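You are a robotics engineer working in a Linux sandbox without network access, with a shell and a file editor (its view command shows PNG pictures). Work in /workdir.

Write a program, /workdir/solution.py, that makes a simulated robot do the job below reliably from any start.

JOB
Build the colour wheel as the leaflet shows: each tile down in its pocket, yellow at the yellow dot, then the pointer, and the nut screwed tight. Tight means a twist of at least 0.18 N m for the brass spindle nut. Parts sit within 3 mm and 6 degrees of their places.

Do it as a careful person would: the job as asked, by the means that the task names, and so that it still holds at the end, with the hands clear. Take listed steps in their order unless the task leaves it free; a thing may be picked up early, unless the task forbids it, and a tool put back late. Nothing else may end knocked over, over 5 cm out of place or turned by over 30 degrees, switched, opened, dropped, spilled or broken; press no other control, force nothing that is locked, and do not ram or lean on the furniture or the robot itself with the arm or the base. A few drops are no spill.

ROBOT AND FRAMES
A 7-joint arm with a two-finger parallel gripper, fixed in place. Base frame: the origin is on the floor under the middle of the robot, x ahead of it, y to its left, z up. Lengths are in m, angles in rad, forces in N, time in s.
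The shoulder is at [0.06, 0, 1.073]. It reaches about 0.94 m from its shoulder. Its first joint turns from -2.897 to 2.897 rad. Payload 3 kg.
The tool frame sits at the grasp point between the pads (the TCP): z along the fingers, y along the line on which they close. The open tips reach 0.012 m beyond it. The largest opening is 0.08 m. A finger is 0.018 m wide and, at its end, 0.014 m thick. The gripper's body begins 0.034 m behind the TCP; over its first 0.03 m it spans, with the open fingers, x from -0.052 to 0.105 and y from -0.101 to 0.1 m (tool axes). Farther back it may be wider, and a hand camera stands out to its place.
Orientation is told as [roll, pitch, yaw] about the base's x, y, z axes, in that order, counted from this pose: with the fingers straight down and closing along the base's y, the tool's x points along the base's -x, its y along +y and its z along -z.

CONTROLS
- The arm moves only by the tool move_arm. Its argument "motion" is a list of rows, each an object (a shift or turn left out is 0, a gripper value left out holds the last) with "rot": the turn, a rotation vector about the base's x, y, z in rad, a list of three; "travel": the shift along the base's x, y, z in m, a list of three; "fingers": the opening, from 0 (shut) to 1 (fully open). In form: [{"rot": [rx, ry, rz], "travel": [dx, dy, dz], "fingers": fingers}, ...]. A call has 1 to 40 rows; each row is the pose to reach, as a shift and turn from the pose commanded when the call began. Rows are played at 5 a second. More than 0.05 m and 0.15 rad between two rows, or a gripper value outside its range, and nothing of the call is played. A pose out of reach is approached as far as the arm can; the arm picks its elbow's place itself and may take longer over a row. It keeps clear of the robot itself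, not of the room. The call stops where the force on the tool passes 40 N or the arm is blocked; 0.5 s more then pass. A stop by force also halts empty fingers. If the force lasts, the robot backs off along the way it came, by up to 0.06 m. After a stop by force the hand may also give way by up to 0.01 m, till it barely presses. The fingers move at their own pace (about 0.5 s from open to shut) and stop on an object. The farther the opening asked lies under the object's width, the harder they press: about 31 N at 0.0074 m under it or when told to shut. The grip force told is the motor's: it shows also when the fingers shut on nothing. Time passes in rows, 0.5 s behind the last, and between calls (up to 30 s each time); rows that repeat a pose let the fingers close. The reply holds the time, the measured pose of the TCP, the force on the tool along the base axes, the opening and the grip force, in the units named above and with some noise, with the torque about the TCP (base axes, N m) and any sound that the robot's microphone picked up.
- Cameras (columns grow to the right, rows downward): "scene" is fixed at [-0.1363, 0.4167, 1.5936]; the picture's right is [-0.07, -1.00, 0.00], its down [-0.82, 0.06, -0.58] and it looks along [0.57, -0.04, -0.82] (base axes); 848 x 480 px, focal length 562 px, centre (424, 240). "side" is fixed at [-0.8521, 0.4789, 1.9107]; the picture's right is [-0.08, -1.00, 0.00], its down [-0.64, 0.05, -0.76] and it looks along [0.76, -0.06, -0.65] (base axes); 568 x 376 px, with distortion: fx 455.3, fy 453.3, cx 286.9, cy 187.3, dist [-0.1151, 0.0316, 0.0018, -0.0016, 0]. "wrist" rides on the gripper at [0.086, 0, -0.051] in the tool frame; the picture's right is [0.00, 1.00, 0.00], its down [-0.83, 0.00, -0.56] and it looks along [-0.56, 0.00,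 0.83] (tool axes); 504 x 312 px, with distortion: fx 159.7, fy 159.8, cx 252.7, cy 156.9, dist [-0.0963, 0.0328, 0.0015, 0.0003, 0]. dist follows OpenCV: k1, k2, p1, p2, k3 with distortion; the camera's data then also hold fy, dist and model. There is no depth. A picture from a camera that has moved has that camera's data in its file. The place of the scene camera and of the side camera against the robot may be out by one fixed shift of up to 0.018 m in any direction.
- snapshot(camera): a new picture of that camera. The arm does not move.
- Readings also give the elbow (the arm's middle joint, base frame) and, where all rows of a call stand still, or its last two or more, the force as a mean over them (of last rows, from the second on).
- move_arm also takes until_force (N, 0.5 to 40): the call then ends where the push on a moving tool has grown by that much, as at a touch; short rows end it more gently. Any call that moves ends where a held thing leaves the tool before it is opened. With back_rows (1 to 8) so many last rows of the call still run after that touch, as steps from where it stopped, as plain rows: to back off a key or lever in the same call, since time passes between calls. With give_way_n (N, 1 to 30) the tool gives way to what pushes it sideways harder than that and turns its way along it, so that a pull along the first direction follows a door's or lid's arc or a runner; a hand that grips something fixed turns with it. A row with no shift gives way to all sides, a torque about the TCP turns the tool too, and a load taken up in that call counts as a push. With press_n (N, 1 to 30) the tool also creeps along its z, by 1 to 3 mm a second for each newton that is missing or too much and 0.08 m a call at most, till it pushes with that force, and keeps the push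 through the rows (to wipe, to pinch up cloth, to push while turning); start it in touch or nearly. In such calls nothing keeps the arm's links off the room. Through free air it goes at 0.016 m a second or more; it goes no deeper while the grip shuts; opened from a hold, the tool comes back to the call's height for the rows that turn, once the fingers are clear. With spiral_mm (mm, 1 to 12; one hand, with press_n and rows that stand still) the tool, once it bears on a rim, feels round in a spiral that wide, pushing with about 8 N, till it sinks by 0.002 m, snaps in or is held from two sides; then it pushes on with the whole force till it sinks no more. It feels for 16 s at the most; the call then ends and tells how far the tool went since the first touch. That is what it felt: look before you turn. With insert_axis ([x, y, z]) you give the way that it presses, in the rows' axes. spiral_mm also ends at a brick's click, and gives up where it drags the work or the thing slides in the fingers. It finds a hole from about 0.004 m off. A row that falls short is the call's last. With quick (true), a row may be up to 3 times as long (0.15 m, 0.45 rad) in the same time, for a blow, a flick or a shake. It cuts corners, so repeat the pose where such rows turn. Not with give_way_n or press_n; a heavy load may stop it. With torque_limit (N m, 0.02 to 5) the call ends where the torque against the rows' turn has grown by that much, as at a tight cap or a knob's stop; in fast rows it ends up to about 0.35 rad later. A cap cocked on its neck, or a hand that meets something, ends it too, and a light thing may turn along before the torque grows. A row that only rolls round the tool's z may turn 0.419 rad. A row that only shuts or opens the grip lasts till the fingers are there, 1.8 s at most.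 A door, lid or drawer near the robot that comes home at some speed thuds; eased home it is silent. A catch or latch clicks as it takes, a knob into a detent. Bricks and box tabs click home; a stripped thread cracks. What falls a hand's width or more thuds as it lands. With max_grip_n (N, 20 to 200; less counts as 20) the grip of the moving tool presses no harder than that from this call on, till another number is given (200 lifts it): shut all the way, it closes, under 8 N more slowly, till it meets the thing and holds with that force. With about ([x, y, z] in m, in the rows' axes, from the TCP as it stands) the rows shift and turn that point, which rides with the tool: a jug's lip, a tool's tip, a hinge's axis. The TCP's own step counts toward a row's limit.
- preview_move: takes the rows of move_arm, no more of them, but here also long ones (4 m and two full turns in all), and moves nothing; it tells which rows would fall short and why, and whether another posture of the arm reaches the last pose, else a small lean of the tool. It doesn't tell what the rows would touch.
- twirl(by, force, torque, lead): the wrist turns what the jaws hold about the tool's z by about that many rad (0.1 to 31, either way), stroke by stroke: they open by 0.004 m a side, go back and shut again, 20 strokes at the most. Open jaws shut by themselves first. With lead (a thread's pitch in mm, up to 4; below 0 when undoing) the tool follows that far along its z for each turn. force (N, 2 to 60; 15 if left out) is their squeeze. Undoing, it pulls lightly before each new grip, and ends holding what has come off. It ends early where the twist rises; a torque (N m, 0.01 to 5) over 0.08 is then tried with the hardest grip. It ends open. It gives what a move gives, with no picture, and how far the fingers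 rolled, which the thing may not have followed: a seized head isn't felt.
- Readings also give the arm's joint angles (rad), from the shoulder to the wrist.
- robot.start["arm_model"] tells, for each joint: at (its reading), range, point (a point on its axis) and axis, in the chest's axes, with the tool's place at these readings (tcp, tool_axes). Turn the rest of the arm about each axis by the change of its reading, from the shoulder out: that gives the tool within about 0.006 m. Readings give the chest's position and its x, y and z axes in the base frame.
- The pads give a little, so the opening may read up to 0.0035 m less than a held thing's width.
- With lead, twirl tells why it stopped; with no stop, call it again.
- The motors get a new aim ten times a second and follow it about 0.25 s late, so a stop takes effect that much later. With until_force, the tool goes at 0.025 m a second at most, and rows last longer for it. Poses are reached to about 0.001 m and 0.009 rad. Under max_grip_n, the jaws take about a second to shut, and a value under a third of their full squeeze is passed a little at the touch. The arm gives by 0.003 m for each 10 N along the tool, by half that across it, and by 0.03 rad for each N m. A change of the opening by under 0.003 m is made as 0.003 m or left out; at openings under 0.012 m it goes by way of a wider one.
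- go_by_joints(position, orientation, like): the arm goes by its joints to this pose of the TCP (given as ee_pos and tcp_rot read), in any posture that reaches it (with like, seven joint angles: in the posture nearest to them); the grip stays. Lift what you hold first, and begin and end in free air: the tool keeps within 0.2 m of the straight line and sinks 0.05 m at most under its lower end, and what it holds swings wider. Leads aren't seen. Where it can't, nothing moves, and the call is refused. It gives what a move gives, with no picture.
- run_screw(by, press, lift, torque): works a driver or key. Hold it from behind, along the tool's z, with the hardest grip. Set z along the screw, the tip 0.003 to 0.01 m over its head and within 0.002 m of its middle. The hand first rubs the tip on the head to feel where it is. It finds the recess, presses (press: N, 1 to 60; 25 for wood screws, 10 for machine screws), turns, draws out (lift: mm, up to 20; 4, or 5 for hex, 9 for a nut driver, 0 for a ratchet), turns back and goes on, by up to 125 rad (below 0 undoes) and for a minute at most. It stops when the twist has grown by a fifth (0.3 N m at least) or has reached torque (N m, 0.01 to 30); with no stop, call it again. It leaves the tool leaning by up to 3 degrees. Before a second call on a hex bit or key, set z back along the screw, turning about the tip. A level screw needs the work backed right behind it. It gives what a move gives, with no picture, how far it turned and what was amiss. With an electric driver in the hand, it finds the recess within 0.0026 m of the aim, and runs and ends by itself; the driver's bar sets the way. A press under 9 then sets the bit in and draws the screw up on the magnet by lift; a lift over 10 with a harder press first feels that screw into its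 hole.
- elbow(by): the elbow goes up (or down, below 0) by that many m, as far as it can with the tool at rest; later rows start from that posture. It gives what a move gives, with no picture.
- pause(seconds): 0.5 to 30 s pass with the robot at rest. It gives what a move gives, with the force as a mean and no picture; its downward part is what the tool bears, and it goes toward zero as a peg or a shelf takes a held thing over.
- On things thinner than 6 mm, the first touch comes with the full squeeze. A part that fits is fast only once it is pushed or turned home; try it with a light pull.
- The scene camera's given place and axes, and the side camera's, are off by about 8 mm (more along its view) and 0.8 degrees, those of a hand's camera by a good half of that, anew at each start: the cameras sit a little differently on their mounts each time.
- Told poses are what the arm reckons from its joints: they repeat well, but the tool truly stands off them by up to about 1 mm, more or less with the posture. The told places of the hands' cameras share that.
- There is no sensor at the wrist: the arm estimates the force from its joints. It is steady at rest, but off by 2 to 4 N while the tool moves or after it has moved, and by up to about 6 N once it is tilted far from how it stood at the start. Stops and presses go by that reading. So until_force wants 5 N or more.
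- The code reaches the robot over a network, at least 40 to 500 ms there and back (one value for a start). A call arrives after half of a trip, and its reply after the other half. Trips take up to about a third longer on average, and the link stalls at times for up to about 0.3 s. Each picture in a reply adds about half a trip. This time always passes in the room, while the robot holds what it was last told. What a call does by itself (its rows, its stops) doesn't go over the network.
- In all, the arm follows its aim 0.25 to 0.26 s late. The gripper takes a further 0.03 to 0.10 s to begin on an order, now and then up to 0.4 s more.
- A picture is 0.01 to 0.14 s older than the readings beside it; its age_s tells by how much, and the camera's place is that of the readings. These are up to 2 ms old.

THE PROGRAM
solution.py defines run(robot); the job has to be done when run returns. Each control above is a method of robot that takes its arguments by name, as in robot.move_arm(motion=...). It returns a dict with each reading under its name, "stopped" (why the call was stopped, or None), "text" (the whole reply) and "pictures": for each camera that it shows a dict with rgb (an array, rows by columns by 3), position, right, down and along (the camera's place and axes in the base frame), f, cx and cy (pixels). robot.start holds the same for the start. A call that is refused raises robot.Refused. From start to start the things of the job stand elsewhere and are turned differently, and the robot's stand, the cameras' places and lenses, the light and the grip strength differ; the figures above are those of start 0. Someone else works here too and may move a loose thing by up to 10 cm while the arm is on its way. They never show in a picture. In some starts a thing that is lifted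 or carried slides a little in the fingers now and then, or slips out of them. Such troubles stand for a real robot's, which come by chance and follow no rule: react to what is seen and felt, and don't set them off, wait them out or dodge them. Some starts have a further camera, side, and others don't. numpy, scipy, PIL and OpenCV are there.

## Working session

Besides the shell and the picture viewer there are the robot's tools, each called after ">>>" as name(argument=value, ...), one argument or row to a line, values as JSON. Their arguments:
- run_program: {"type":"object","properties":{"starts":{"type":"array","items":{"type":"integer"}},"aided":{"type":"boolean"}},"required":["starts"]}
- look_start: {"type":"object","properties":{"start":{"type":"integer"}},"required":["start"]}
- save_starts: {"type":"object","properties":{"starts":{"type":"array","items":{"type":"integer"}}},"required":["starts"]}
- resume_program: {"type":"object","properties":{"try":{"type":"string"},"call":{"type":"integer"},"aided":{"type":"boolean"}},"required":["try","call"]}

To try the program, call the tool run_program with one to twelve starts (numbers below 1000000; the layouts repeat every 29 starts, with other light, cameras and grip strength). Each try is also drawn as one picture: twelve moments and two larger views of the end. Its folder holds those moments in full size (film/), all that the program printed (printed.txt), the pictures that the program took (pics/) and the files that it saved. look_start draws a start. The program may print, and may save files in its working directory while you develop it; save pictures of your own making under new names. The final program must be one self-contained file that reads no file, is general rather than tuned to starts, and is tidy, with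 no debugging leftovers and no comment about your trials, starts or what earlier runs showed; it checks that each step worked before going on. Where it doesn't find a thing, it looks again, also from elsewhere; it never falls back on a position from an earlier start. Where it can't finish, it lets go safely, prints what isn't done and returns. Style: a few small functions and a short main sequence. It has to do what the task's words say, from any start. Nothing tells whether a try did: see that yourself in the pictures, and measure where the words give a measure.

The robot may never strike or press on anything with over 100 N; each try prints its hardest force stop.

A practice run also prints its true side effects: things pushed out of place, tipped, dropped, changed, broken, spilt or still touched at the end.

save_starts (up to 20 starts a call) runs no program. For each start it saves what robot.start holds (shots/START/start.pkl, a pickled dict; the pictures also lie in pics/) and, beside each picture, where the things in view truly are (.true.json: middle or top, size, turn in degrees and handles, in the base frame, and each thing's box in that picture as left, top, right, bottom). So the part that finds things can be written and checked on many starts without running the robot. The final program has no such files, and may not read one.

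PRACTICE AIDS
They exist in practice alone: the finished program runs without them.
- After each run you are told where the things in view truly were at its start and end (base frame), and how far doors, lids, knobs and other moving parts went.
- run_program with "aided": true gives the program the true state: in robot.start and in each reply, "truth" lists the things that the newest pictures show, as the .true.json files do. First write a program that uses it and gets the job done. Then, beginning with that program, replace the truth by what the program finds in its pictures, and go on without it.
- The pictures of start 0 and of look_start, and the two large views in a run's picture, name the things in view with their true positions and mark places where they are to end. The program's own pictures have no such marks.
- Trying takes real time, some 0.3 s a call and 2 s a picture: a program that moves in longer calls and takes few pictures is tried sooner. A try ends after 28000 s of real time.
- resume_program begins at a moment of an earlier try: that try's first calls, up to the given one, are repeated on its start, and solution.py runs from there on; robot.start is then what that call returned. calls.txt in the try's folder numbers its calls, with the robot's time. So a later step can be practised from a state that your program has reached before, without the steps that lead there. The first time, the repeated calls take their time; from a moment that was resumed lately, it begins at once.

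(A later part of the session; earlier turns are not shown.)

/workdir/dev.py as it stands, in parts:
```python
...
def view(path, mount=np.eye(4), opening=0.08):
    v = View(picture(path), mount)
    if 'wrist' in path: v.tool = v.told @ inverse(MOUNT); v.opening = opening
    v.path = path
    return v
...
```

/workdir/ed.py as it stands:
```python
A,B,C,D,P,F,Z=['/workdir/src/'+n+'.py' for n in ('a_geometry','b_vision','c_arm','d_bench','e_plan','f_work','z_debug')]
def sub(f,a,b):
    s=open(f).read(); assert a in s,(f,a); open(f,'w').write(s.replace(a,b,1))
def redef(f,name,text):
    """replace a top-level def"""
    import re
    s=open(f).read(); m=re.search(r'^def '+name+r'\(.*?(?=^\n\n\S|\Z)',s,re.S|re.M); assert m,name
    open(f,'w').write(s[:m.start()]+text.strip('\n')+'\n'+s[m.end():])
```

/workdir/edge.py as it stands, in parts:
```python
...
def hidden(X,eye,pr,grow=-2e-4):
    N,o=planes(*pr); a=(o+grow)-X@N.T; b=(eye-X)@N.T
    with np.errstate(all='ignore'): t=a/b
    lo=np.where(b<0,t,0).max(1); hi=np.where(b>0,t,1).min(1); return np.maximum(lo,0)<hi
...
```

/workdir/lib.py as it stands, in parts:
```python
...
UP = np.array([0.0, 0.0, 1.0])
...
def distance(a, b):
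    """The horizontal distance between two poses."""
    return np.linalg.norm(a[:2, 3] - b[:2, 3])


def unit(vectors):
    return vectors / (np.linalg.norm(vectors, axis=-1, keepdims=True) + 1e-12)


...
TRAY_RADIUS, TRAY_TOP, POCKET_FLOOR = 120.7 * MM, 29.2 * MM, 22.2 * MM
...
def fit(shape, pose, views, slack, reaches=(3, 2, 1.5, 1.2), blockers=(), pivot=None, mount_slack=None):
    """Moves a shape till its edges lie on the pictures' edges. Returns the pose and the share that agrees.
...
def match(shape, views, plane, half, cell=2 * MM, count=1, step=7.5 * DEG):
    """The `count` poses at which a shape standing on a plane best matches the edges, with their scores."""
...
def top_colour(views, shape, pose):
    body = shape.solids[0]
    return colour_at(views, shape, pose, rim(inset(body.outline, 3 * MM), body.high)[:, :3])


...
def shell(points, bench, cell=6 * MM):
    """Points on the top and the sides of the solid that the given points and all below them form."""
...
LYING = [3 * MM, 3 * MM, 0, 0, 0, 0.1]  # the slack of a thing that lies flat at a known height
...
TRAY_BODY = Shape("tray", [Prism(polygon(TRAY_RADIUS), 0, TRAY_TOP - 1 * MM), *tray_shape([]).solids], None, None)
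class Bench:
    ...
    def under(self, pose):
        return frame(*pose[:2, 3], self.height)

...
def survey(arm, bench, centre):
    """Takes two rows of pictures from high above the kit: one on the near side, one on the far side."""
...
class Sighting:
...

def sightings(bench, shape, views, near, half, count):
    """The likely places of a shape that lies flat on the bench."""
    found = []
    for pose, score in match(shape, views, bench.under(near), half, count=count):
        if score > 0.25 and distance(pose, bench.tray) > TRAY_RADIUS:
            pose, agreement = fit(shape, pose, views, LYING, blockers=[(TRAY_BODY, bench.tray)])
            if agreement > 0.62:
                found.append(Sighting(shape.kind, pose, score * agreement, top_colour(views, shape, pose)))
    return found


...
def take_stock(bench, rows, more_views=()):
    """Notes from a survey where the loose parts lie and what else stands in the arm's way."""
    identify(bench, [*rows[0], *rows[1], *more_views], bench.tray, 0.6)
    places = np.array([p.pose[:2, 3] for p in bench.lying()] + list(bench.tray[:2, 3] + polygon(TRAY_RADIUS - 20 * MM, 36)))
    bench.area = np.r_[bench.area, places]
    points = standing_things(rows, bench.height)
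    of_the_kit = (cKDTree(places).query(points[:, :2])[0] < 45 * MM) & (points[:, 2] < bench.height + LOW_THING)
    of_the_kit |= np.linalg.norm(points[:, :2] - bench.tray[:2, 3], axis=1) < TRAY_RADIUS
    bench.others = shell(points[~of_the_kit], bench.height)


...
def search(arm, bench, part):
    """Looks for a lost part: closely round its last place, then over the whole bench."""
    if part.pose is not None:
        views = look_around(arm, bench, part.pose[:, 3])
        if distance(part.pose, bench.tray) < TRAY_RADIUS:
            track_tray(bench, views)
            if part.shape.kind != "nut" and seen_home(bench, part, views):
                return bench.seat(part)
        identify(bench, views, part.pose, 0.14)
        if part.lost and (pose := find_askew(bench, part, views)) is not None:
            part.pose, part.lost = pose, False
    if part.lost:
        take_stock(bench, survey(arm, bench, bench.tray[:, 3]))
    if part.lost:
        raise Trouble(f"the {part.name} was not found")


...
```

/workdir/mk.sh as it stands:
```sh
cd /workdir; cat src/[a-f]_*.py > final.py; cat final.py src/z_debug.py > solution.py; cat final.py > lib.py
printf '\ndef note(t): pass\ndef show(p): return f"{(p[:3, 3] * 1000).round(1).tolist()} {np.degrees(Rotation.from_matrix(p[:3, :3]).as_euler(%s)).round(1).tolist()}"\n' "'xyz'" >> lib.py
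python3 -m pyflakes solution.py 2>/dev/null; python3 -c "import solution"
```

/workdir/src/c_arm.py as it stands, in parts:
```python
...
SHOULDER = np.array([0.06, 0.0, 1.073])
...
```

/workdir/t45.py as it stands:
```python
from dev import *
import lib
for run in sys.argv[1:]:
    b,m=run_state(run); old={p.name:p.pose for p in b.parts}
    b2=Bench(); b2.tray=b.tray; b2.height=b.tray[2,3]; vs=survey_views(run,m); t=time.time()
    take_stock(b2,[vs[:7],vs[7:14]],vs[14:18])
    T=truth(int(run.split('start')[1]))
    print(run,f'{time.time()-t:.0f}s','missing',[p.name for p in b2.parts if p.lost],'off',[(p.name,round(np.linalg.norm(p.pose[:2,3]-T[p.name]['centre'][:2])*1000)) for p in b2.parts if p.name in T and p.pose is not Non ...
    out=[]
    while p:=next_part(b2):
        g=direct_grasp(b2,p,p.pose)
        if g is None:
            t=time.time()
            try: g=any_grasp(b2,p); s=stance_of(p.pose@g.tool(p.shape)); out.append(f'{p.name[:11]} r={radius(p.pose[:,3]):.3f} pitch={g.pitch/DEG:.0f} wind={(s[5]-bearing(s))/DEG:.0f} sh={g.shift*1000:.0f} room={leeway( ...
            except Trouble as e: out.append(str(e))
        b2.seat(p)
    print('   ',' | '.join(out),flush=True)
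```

View /workdir/v/a.png

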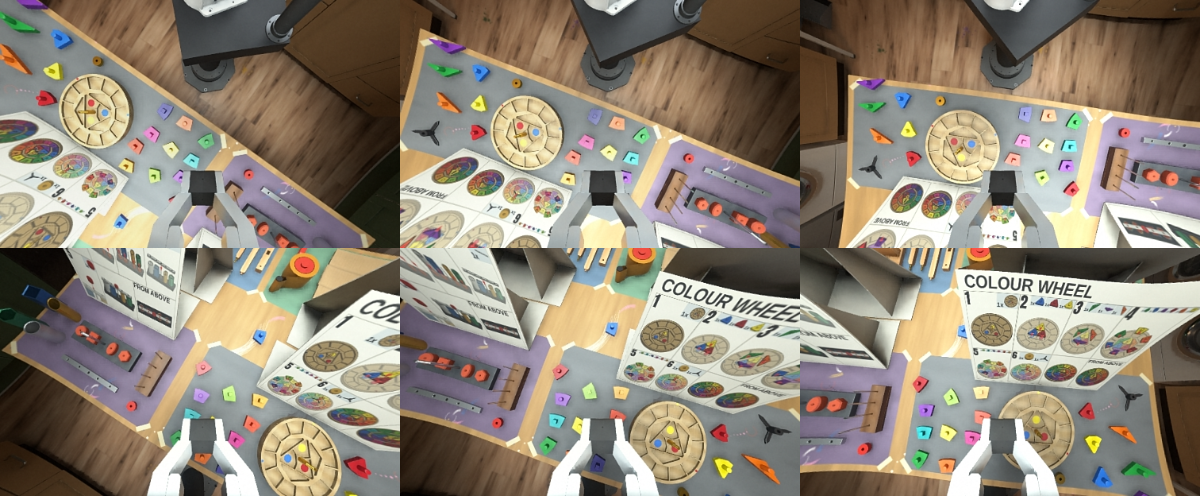

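```bash
cd /workdir; python3 - <<'E'
from ed import *
redef(D,'sightings','''
def clearest(shape, pose, views):
    """The few views that show a thing best. From some sides it may be hidden."""
    def worth(view):
        return (fit(shape, pose, [view], LYING, (1.5,))[1] - 0.5) / np.linalg.norm(view.eye - pose[:3, 3]) ** 2
    return sorted(views, key=worth)[-4:]


def sightings(bench, shape, views, near, half, count):
    """The likely places of a shape that lies flat on the bench."""
    found = []
    for pose, score in match(shape, views, bench.under(near), half, count=count):
        if score > 0.25 and distance(pose, bench.tray) > TRAY_RADIUS:
            best = clearest(shape, pose, views)
            pose, agreement = fit(shape, pose, best, LYING, blockers=[(TRAY_BODY, bench.tray)])
            if agreement > 0.62:
                found.append(Sighting(shape.kind, pose, score * agreement, top_colour(best, shape, pose)))
    return found
''')
sub(D,'bench.others = shell(points[~of_the_kit], bench.height)','bench.others = np.r_[bench.others, shell(points[~of_the_kit], bench.height)]')
sub(F,'''        take_stock(bench, survey(arm, bench, bench.tray[:, 3]))''','''        aside = (part.attempts % 3 - 1) * 0.15 * unit(np.cross(UP, bench.tray[:3, 3] - SHOULDER))
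        take_stock(bench, survey(arm, bench, bench.tray[:3, 3] + aside))''')
E
sh mk.sh; sed -i "s/    out=\[\]/    out=[]; print('   ',' '.join(f\"{wrap(s.colour[0]-p.hue,360):.0f}:{s.quality:.2f}\" if p.hue else f'{s.quality:.2f}' for p in b2.parts for s in S if s.pose is p.pose), '| false', ' '.join(f'{s.kind[0]}{s.quality:.2f}h{s.colour[0]:.0f}' for s in S if s.quality>0.3 and all(p.pose is None or distance(p.pose,s.pose)>0.025 for p in b2.parts))); S.clear()/; s/^import lib/import lib\nS=[]; _s=lib.sightings\ndef ss(*a): r=_s(*a); S.extend(r); return r\nlib.sightings=ss/" t45.py; (python3 t45.py 017_start0 017_start26 017_start11 016_start8 > o1.txt 2>&1 &  python3 t45.py 016_start2 017_start9 017_start1 016_start7 > o2.txt 2>&1; wait); cat o1.txt o2.txt
```

```text
017_start0 35s missing ['blue ring tile'] off []
    4:0.89 -1:0.81 -2:0.80 6:0.79 2:0.77 2:0.73 4:0.86 -0:0.69 7:0.81 4:0.77 3:0.79 13:0.82 2:0.78 -6:0.75 -2:0.70 -1:0.83 -0:0.84 0.74 0:0.87 | false t0.36h74 t0.37h70 n0.88h2
Traceback (most recent call last):
  File "/workdir/t45.py", line 14, in <module>
    g=direct_grasp(b2,p,p.pose)
  File "/workdir/lib.py", line 988, in direct_grasp
    for cost, grasp in pick_options(bench, part, pose):
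                       ~~~~~~~~~~~~^^^^^^^^^^^^^^^^^^^
  File "/workdir/lib.py", line 974, in pick_options
    stance = stance_of(pose @ grasp.tool(part.shape))
                       ~~~~~^~~~~~~~~~~~~~~~~~~~~~~~
ValueError: matmul: Input operand 0 does not have enough dimensions (has 0, gufunc core with signature (n?,k),(k,m?)->(n?,m?) requires 1)
016_start2 34s missing [] off []
    -1:0.83 -2:0.81 2:0.82 1:0.77 -2:0.68 1:0.75 3:0.87 -0:0.46 -1:0.65 -0:0.86 -0:0.76 4:0.75 2:0.85 0:0.83 -3:0.81 -0:0.72 1:0.83 1:0.85 0.61 -2:0.90 | false n0.86h1
    pointer r=0.878 pitch=45 wind=188 sh=0 room=10 reach=18 4s
017_start9 32s missing ['amber ring tile'] off [('yellow ring tile', 158)]
    4:0.92 -2:0.78 1:0.80 4:0.85 1:0.68 1:0.79 2:0.80 -4:0.72 -4:0.59 7:0.78 -3:0.62 5:0.71 1:0.78 -9:0.78 -2:0.67 6:0.85 -5:0.76 0.71 -1:0.88 | false k0.46h61 t0.44h209 t0.45h212 t0.38h113 r0.79h60 n0.86h359
Traceback (most recent call last):
  File "/workdir/t45.py", line 14, in <module>
    g=direct_grasp(b2,p,p.pose)
  File "/workdir/lib.py", line 988, in direct_grasp
    for cost, grasp in pick_options(bench, part, pose):
                       ~~~~~~~~~~~~^^^^^^^^^^^^^^^^^^^
  File "/workdir/lib.py", line 974, in pick_options
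    stance = stance_of(pose @ grasp.tool(part.shape))
                       ~~~~~^~~~~~~~~~~~~~~~~~~~~~~~
ValueError: matmul: Input operand 0 does not have enough dimensions (has 0, gufunc core with signature (n?,k),(k,m?)->(n?,m?) requires 1)
```

```bash
cd /workdir && cat mk.sh && wc -l src/*.py && cat src/d_bench.py
```

```text
cd /workdir; cat src/[a-f]_*.py > final.py; cat final.py src/z_debug.py > solution.py; cat final.py > lib.py
printf '\ndef note(t): pass\ndef show(p): return f"{(p[:3, 3] * 1000).round(1).tolist()} {np.degrees(Rotation.from_matrix(p[:3, :3]).as_euler(%s)).round(1).tolist()}"\n' "'xyz'" >> lib.py
python3 -m pyflakes solution.py 2>/dev/null; python3 -c "import solution"
  237 src/a_geometry.py
  246 src/b_vision.py
  186 src/c_arm.py
  253 src/d_bench.py
  142 src/e_plan.py
  269 src/f_work.py
   68 src/z_debug.py
 1401 total


# ---------------------------------------------------------------- the bench, and finding things on it

SURVEY_HEIGHT = 0.34
BERTH = 6 * MM  # the room that the hand leaves to things that are not of the kit
LYING = [3 * MM, 3 * MM, 0, 0, 0, 0.1]  # the slack of a thing that lies flat at a known height
TRAY_SLACK, MOUNT_SLACK = [0.01, 0.01, 0.01, 0, 0, 0.05], [5 * MM] * 3 + [0.01] * 3
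ANYHOW = [4 * MM, 4 * MM, 6 * MM, 0.12, 0.12, 0.12]
SPINDLE = np.array([[x, y, z] for x, y in polygon(4 * MM, 8) for z in np.linspace(SPINDLE_SHOULDER, SPINDLE_TOP, 4)])
TRAY_BODY = Shape("tray", [Prism(polygon(TRAY_RADIUS), 0, TRAY_TOP - 1 * MM), *tray_shape([]).solids], None, None)


class Bench:
    """What is known of the bench: the tray, the parts, and whatever else stands there."""

    def __init__(self):
        self.parts, self.tray, self.height = parts_list(), None, BENCH_HEIGHT
        self.others = np.zeros((0, 3))  # points on things that are not of the kit
        self.area = np.zeros((0, 2))  # places that are known to be on the bench
        self.held = self.grip = None  # the part in the hand, and its pose in the tool frame
        self.grip_is_sure = False
        self.jaws_middle = 0.0  # where the hand camera sees it, along the tool's y

    def under(self, pose):
        return frame(*pose[:2, 3], self.height)

    def lies_flat(self, part):
        return abs(part.pose[2, 3] - self.height) < 0.1 * MM and tilt(part.pose) < 0.1 * DEG

    def tray_model(self):
        return tray_shape([(p.shape.kind, heading(p.seat)) for p in self.parts
                           if p.shape.kind in POCKETS and not p.seated])

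    def seat(self, part):
        part.pose, part.lost, part.seated = self.tray @ part.seat, False, True

    def move_tray(self, pose):
        self.tray = pose
        for part in self.parts:
            if part.seated:
                part.pose = pose @ part.seat

    def loose(self):
        return [p for p in self.parts if not p.seated and p is not self.held]

    def lying(self, but=None):
        return [p for p in self.parts if p.pose is not None and p not in (but, self.held)]

    def blockers(self, near, but=None):
        """The shapes and poses of the parts that may hide things near a pose."""
        return [(p.shape, p.pose) for p in self.lying(but) if distance(p.pose, near) < 0.15]

    def obstacles(self, but=None, berth=BERTH):
        """Points to keep clear of, with the berth that each needs as a fourth column."""
        groups = [(self.others[self.others[:, 2] > self.height + LOW_THING], berth)]
        groups += [(apply(p.pose, p.shape.corners()), 1.5 * MM) for p in self.lying(but)]
        if self.tray is not None:
            top = rim(polygon(TRAY_RADIUS, 60), TRAY_TOP, spacing=1)[:, :3]
            groups += [(apply(self.tray, top), 1.5 * MM), (apply(self.tray, SPINDLE), 4 * MM)]
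        return np.vstack([np.c_[points, np.full(len(points), room)] for points, room in groups])


def survey(arm, bench, centre):
    """Takes two rows of pictures from high above the kit: one on the near side, one on the far side."""
    angle, out, z = bearing(centre), radius(centre), bench.height + SURVEY_HEIGHT
    sweep, rows = np.linspace(0.39, -0.39, 7) / out, []
    for stances in ([polar_stance(angle + a, out - 0.09, z, 0.5, 0) for a in sweep],
                    [polar_stance(angle - 0.85 * a, out + 0.06, z, 0.75, np.pi) for a in sweep]):
        rows.append([])
        for stance in stances:
            travel(arm, bench, stance, 0)
            rows[-1].append(arm.look())
    return rows


def look_around(arm, bench, spot):
    """Pictures of a spot from three sides, from as near as the hand can safely get."""
    obstacles, angle, views = bench.obstacles(), bearing(spot), []
    for wind in sorted((-1.2, 0.9, 3.0), key=lambda w: abs(angle + w - arm.aim[5])):
        for back, height in itertools.product(np.arange(0.01, 0.2, 0.02), (0.14, 0.17, 0.2)):
            stance = polar_stance(angle, radius(spot) - back, bench.height + height, 0, wind)
            if reachable(stance) and leeway(stance, obstacles, MAX_OPENING).min() > 12 * MM:
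                travel(arm, bench, stance, MAX_OPENING)
                views.append(arm.look())
                break
    if not views:
        raise Trouble("the hand camera cannot be brought to look there")
    return views


def sight_tray(robot, bench, attempt):
    """Roughly where the tray is, as a fixed camera sees it."""
    cameras = [name for name in ("scene", "side") if name in robot.start["pictures"]]
    camera = cameras[attempt % len(cameras)]
    view = View(robot.snapshot(camera=camera)["pictures"][camera])
    pose, score = match(bench.tray_model(), [view], frame(0.3, 0, bench.height), 0.7, 3 * MM, step=10 * DEG)[0]
    if score < 0.3 or not 0.3 < radius(pose[:, 3]) < 0.8:
        raise Trouble(f"the {camera} camera does not show the tray")
    return pose


def calibrate(shape, pose, near_views, high_views):
    """Fits the tray and the hand camera's mount together, and corrects the views. Returns the pose and the mount."""
    views, best = near_views + high_views, (0, None, None)
    for guess in sorted(itertools.product(np.arange(-2, 3) * 7 * MM, repeat=3), key=np.linalg.norm):
        for view in near_views:
            view.remount(frame(*guess))
        fitted, agreement = fit(shape, pose, near_views, TRAY_SLACK, (8, 6, 4, 3, 2), mount_slack=MOUNT_SLACK)
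        best = max(best, (agreement, fitted, views[0].mount), key=lambda trial: trial[0])
        if agreement > 0.93:
            break
    if best[0] < 0.75:
        raise Trouble("the tray could not be measured")
    for view in views:
        view.remount(best[2])
    return fit(shape, best[1], views, TRAY_SLACK, mount_slack=MOUNT_SLACK)[0], views[0].mount


def measure_tray(arm, bench, rough, high_views):
    """Measures the tray from four sides, and turns its x axis to the yellow dot. Returns the new pictures."""
    shape = bench.tray_model()
    pose = match(shape, high_views, bench.under(rough), 0.1, step=3 * DEG)[0][0]
    angle, out, views = bearing(pose[:, 3]), radius(pose[:, 3]), []
    arm.go(polar_stance(angle, out - 0.05, arm.aim[2], 0.45, np.pi))
    for short, height, pitch, wind in ((0.05, 0.19, 0.45, np.pi), (0.03, 0.16, 0, 1.5),
                                       (0.02, 0.16, 0.4, 0), (0.03, 0.16, 0, -1.5)):
        arm.go(polar_stance(angle, out - short, bench.height + height, pitch, wind))
        views.append(arm.look())
    pose, arm.mount = calibrate(shape, pose, views, high_views)
    dot = rim(polygon(6 * MM, 12), POCKET_FLOOR)[:, :3] + [33 * MM, 0, 0]
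    hues = np.array([colour_at(views, shape, pose @ frame(yaw=k * 120 * DEG), dot)[0] for k in range(3)])
    wanted = [COLOURS[colour][0] for colour in ("yellow", "blue", "red")]
    errors = [abs(wrap(np.roll(hues, -k) - wanted, 360)).max() for k in range(3)]
    if min(errors) > 35:
        raise Trouble("the tray's dots could not be read")
    bench.tray, bench.height = pose @ frame(yaw=np.argmin(errors) * 120 * DEG), pose[2, 3]
    return views


def track_tray(bench, views, in_hand=()):
    """Measures the tray again, since it is loose."""
    shape, start = bench.tray_model(), bench.tray
    for _ in range(2):
        pose, agreement = fit(shape, start, views, [2 * MM, 2 * MM, 1 * MM, 0, 0, 0.01],
                              blockers=[*bench.blockers(start), *in_hand])
        if agreement > 0.6:
            return bench.move_tray(pose)
        found = match(shape, views, bench.under(bench.tray), 0.12, step=3 * DEG)[0][0]
        start = bench.under(found) @ frame(yaw=heading(start) + wrap(heading(found) - heading(start), 120 * DEG))
    raise Trouble("the tray is not to be seen where it was")


def colour_error(part, colour):
    """How far a colour is from a part's; over 1 it is not that part's."""
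    hue, saturation, value = colour
    if part.hue is None:
        return saturation * value / 0.25
    return (wrap(hue - part.hue, 360) / 20) ** 2 + (saturation < 0.15)


@dataclass
class Sighting:
    kind: str
    pose: np.ndarray
    quality: float
    colour: np.ndarray


def clearest(shape, pose, views):
    """The few views that show a thing best. From some sides it may be hidden."""
    def worth(view):
        return (fit(shape, pose, [view], LYING, (1.5,))[1] - 0.5) / np.linalg.norm(view.eye - pose[:3, 3]) ** 2
    return sorted(views, key=worth)[-4:]


def sightings(bench, shape, views, near, half, count):
    """The likely places of a shape that lies flat on the bench."""
    found = []
    for pose, score in match(shape, views, bench.under(near), half, count=count):
        if score > 0.25 and distance(pose, bench.tray) > TRAY_RADIUS:
            best = clearest(shape, pose, views)
            pose, agreement = fit(shape, pose, best, LYING, blockers=[(TRAY_BODY, bench.tray)])
            if agreement > 0.62:
                found.append(Sighting(shape.kind, pose, score * agreement, top_colour(best, shape, pose)))
    return found


def mismatch(part, seen):
    """How badly a sighting suits a part; at 1 it is not that part."""
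    if seen.kind != part.shape.kind or not part.lost and distance(seen.pose, part.pose) > 15 * MM:
        return 1
    return min(1, colour_error(part, seen.colour) + 0.3 * part.lost + 0.5 * (1 - seen.quality))


def identify(bench, views, near, half):
    """Looks for the lost parts on a square of the bench, and notes where they lie."""
    parts, found = bench.loose(), []
    for _, (first, *rest) in itertools.groupby(parts, lambda p: p.shape.kind):
        found += sightings(bench, first.shape, views, near, half, len(rest) + 7)
    found = [s for s in found if all(s.quality >= o.quality or distance(s.pose, o.pose) > 25 * MM for o in found)]
    costs = np.array([[mismatch(part, seen) for seen in found] for part in parts]).reshape(len(parts), -1)
    for i, j in zip(*linear_sum_assignment(costs)):
        if costs[i, j] < 1 and parts[i].lost:
            parts[i].pose, parts[i].lost = found[j].pose, False


def can_rest(bench, shape, pose):
    """Whether a pose is free of the bench and of the tray's bottom."""
    corners = apply(pose, shape.corners())
    over_tray = np.linalg.norm(corners[:, :2] - bench.tray[:2, 3], axis=1) < TRAY_RADIUS - 4 * MM
    return (corners[:, 2] > bench.height + over_tray * POCKET_FLOOR - 1 * MM).all()


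def find_askew(bench, part, views):
    """Looks near its last place for a part that leans, or lies on other things. Returns its pose or None."""
    shape, blockers = part.shape, bench.blockers(part.pose, part) + [(TRAY_BODY, bench.tray)]
    leans = [(0, 0)] + [(lean * DEG, k * 2 * np.pi / count) for lean, count in ((13, 6), (26, 12)) for k in range(count)]
    guesses = []
    for height, (lean, way) in itertools.product(np.arange(8, 70, 20) * MM, leans):
        plane = bench.under(part.pose) @ frame(z=height, pitch=lean, yaw=way)
        guesses += [(score, pose, view) for view in views[:2] for pose, score in match(shape, [view], plane, 0.06, count=3)
                    if colour_error(part, top_colour([view], shape, pose)) < 0.5]
    best = (0.62, None)
    for _, pose, view in sorted(guesses, key=lambda guess: -guess[0])[:30]:
        pose = fit(shape, pose, [view], ANYHOW, (4, 3, 2), blockers)[0]
        pose, agreement = fit(shape, pose, views, ANYHOW, (8, 5, 3, 2, 1.5, 1.2), blockers)
        if agreement > best[0] and can_rest(bench, shape, pose) and colour_error(part, top_colour(views, shape, pose)) < 0.5:
            best = agreement, pose
    return best[1]


def take_stock(bench, rows, more_views=()):
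    """Notes from a survey where the loose parts lie and what else stands in the arm's way."""
    identify(bench, [*rows[0], *rows[1], *more_views], bench.tray, 0.6)
    places = np.array([p.pose[:2, 3] for p in bench.lying()] + list(bench.tray[:2, 3] + polygon(TRAY_RADIUS - 20 * MM, 36)))
    bench.area = np.r_[bench.area, places]
    points = standing_things(rows, bench.height)
    of_the_kit = (cKDTree(places).query(points[:, :2])[0] < 45 * MM) & (points[:, 2] < bench.height + LOW_THING)
    of_the_kit |= np.linalg.norm(points[:, :2] - bench.tray[:2, 3], axis=1) < TRAY_RADIUS
    bench.others = np.r_[bench.others, shell(points[~of_the_kit], bench.height)]


def explore(arm, bench):
    """Finds the tray, the parts, and what else stands on the bench."""
    for attempt in range(4):
        try:
            rough = sight_tray(arm.robot, bench, attempt)
            rows = survey(arm, bench, rough[:, 3])
            return take_stock(bench, rows, measure_tray(arm, bench, rough, rows[0] + rows[1]))
        except Trouble as trouble:
            print(f"{trouble}; looking again")
    raise Trouble("the tray was not found")
```

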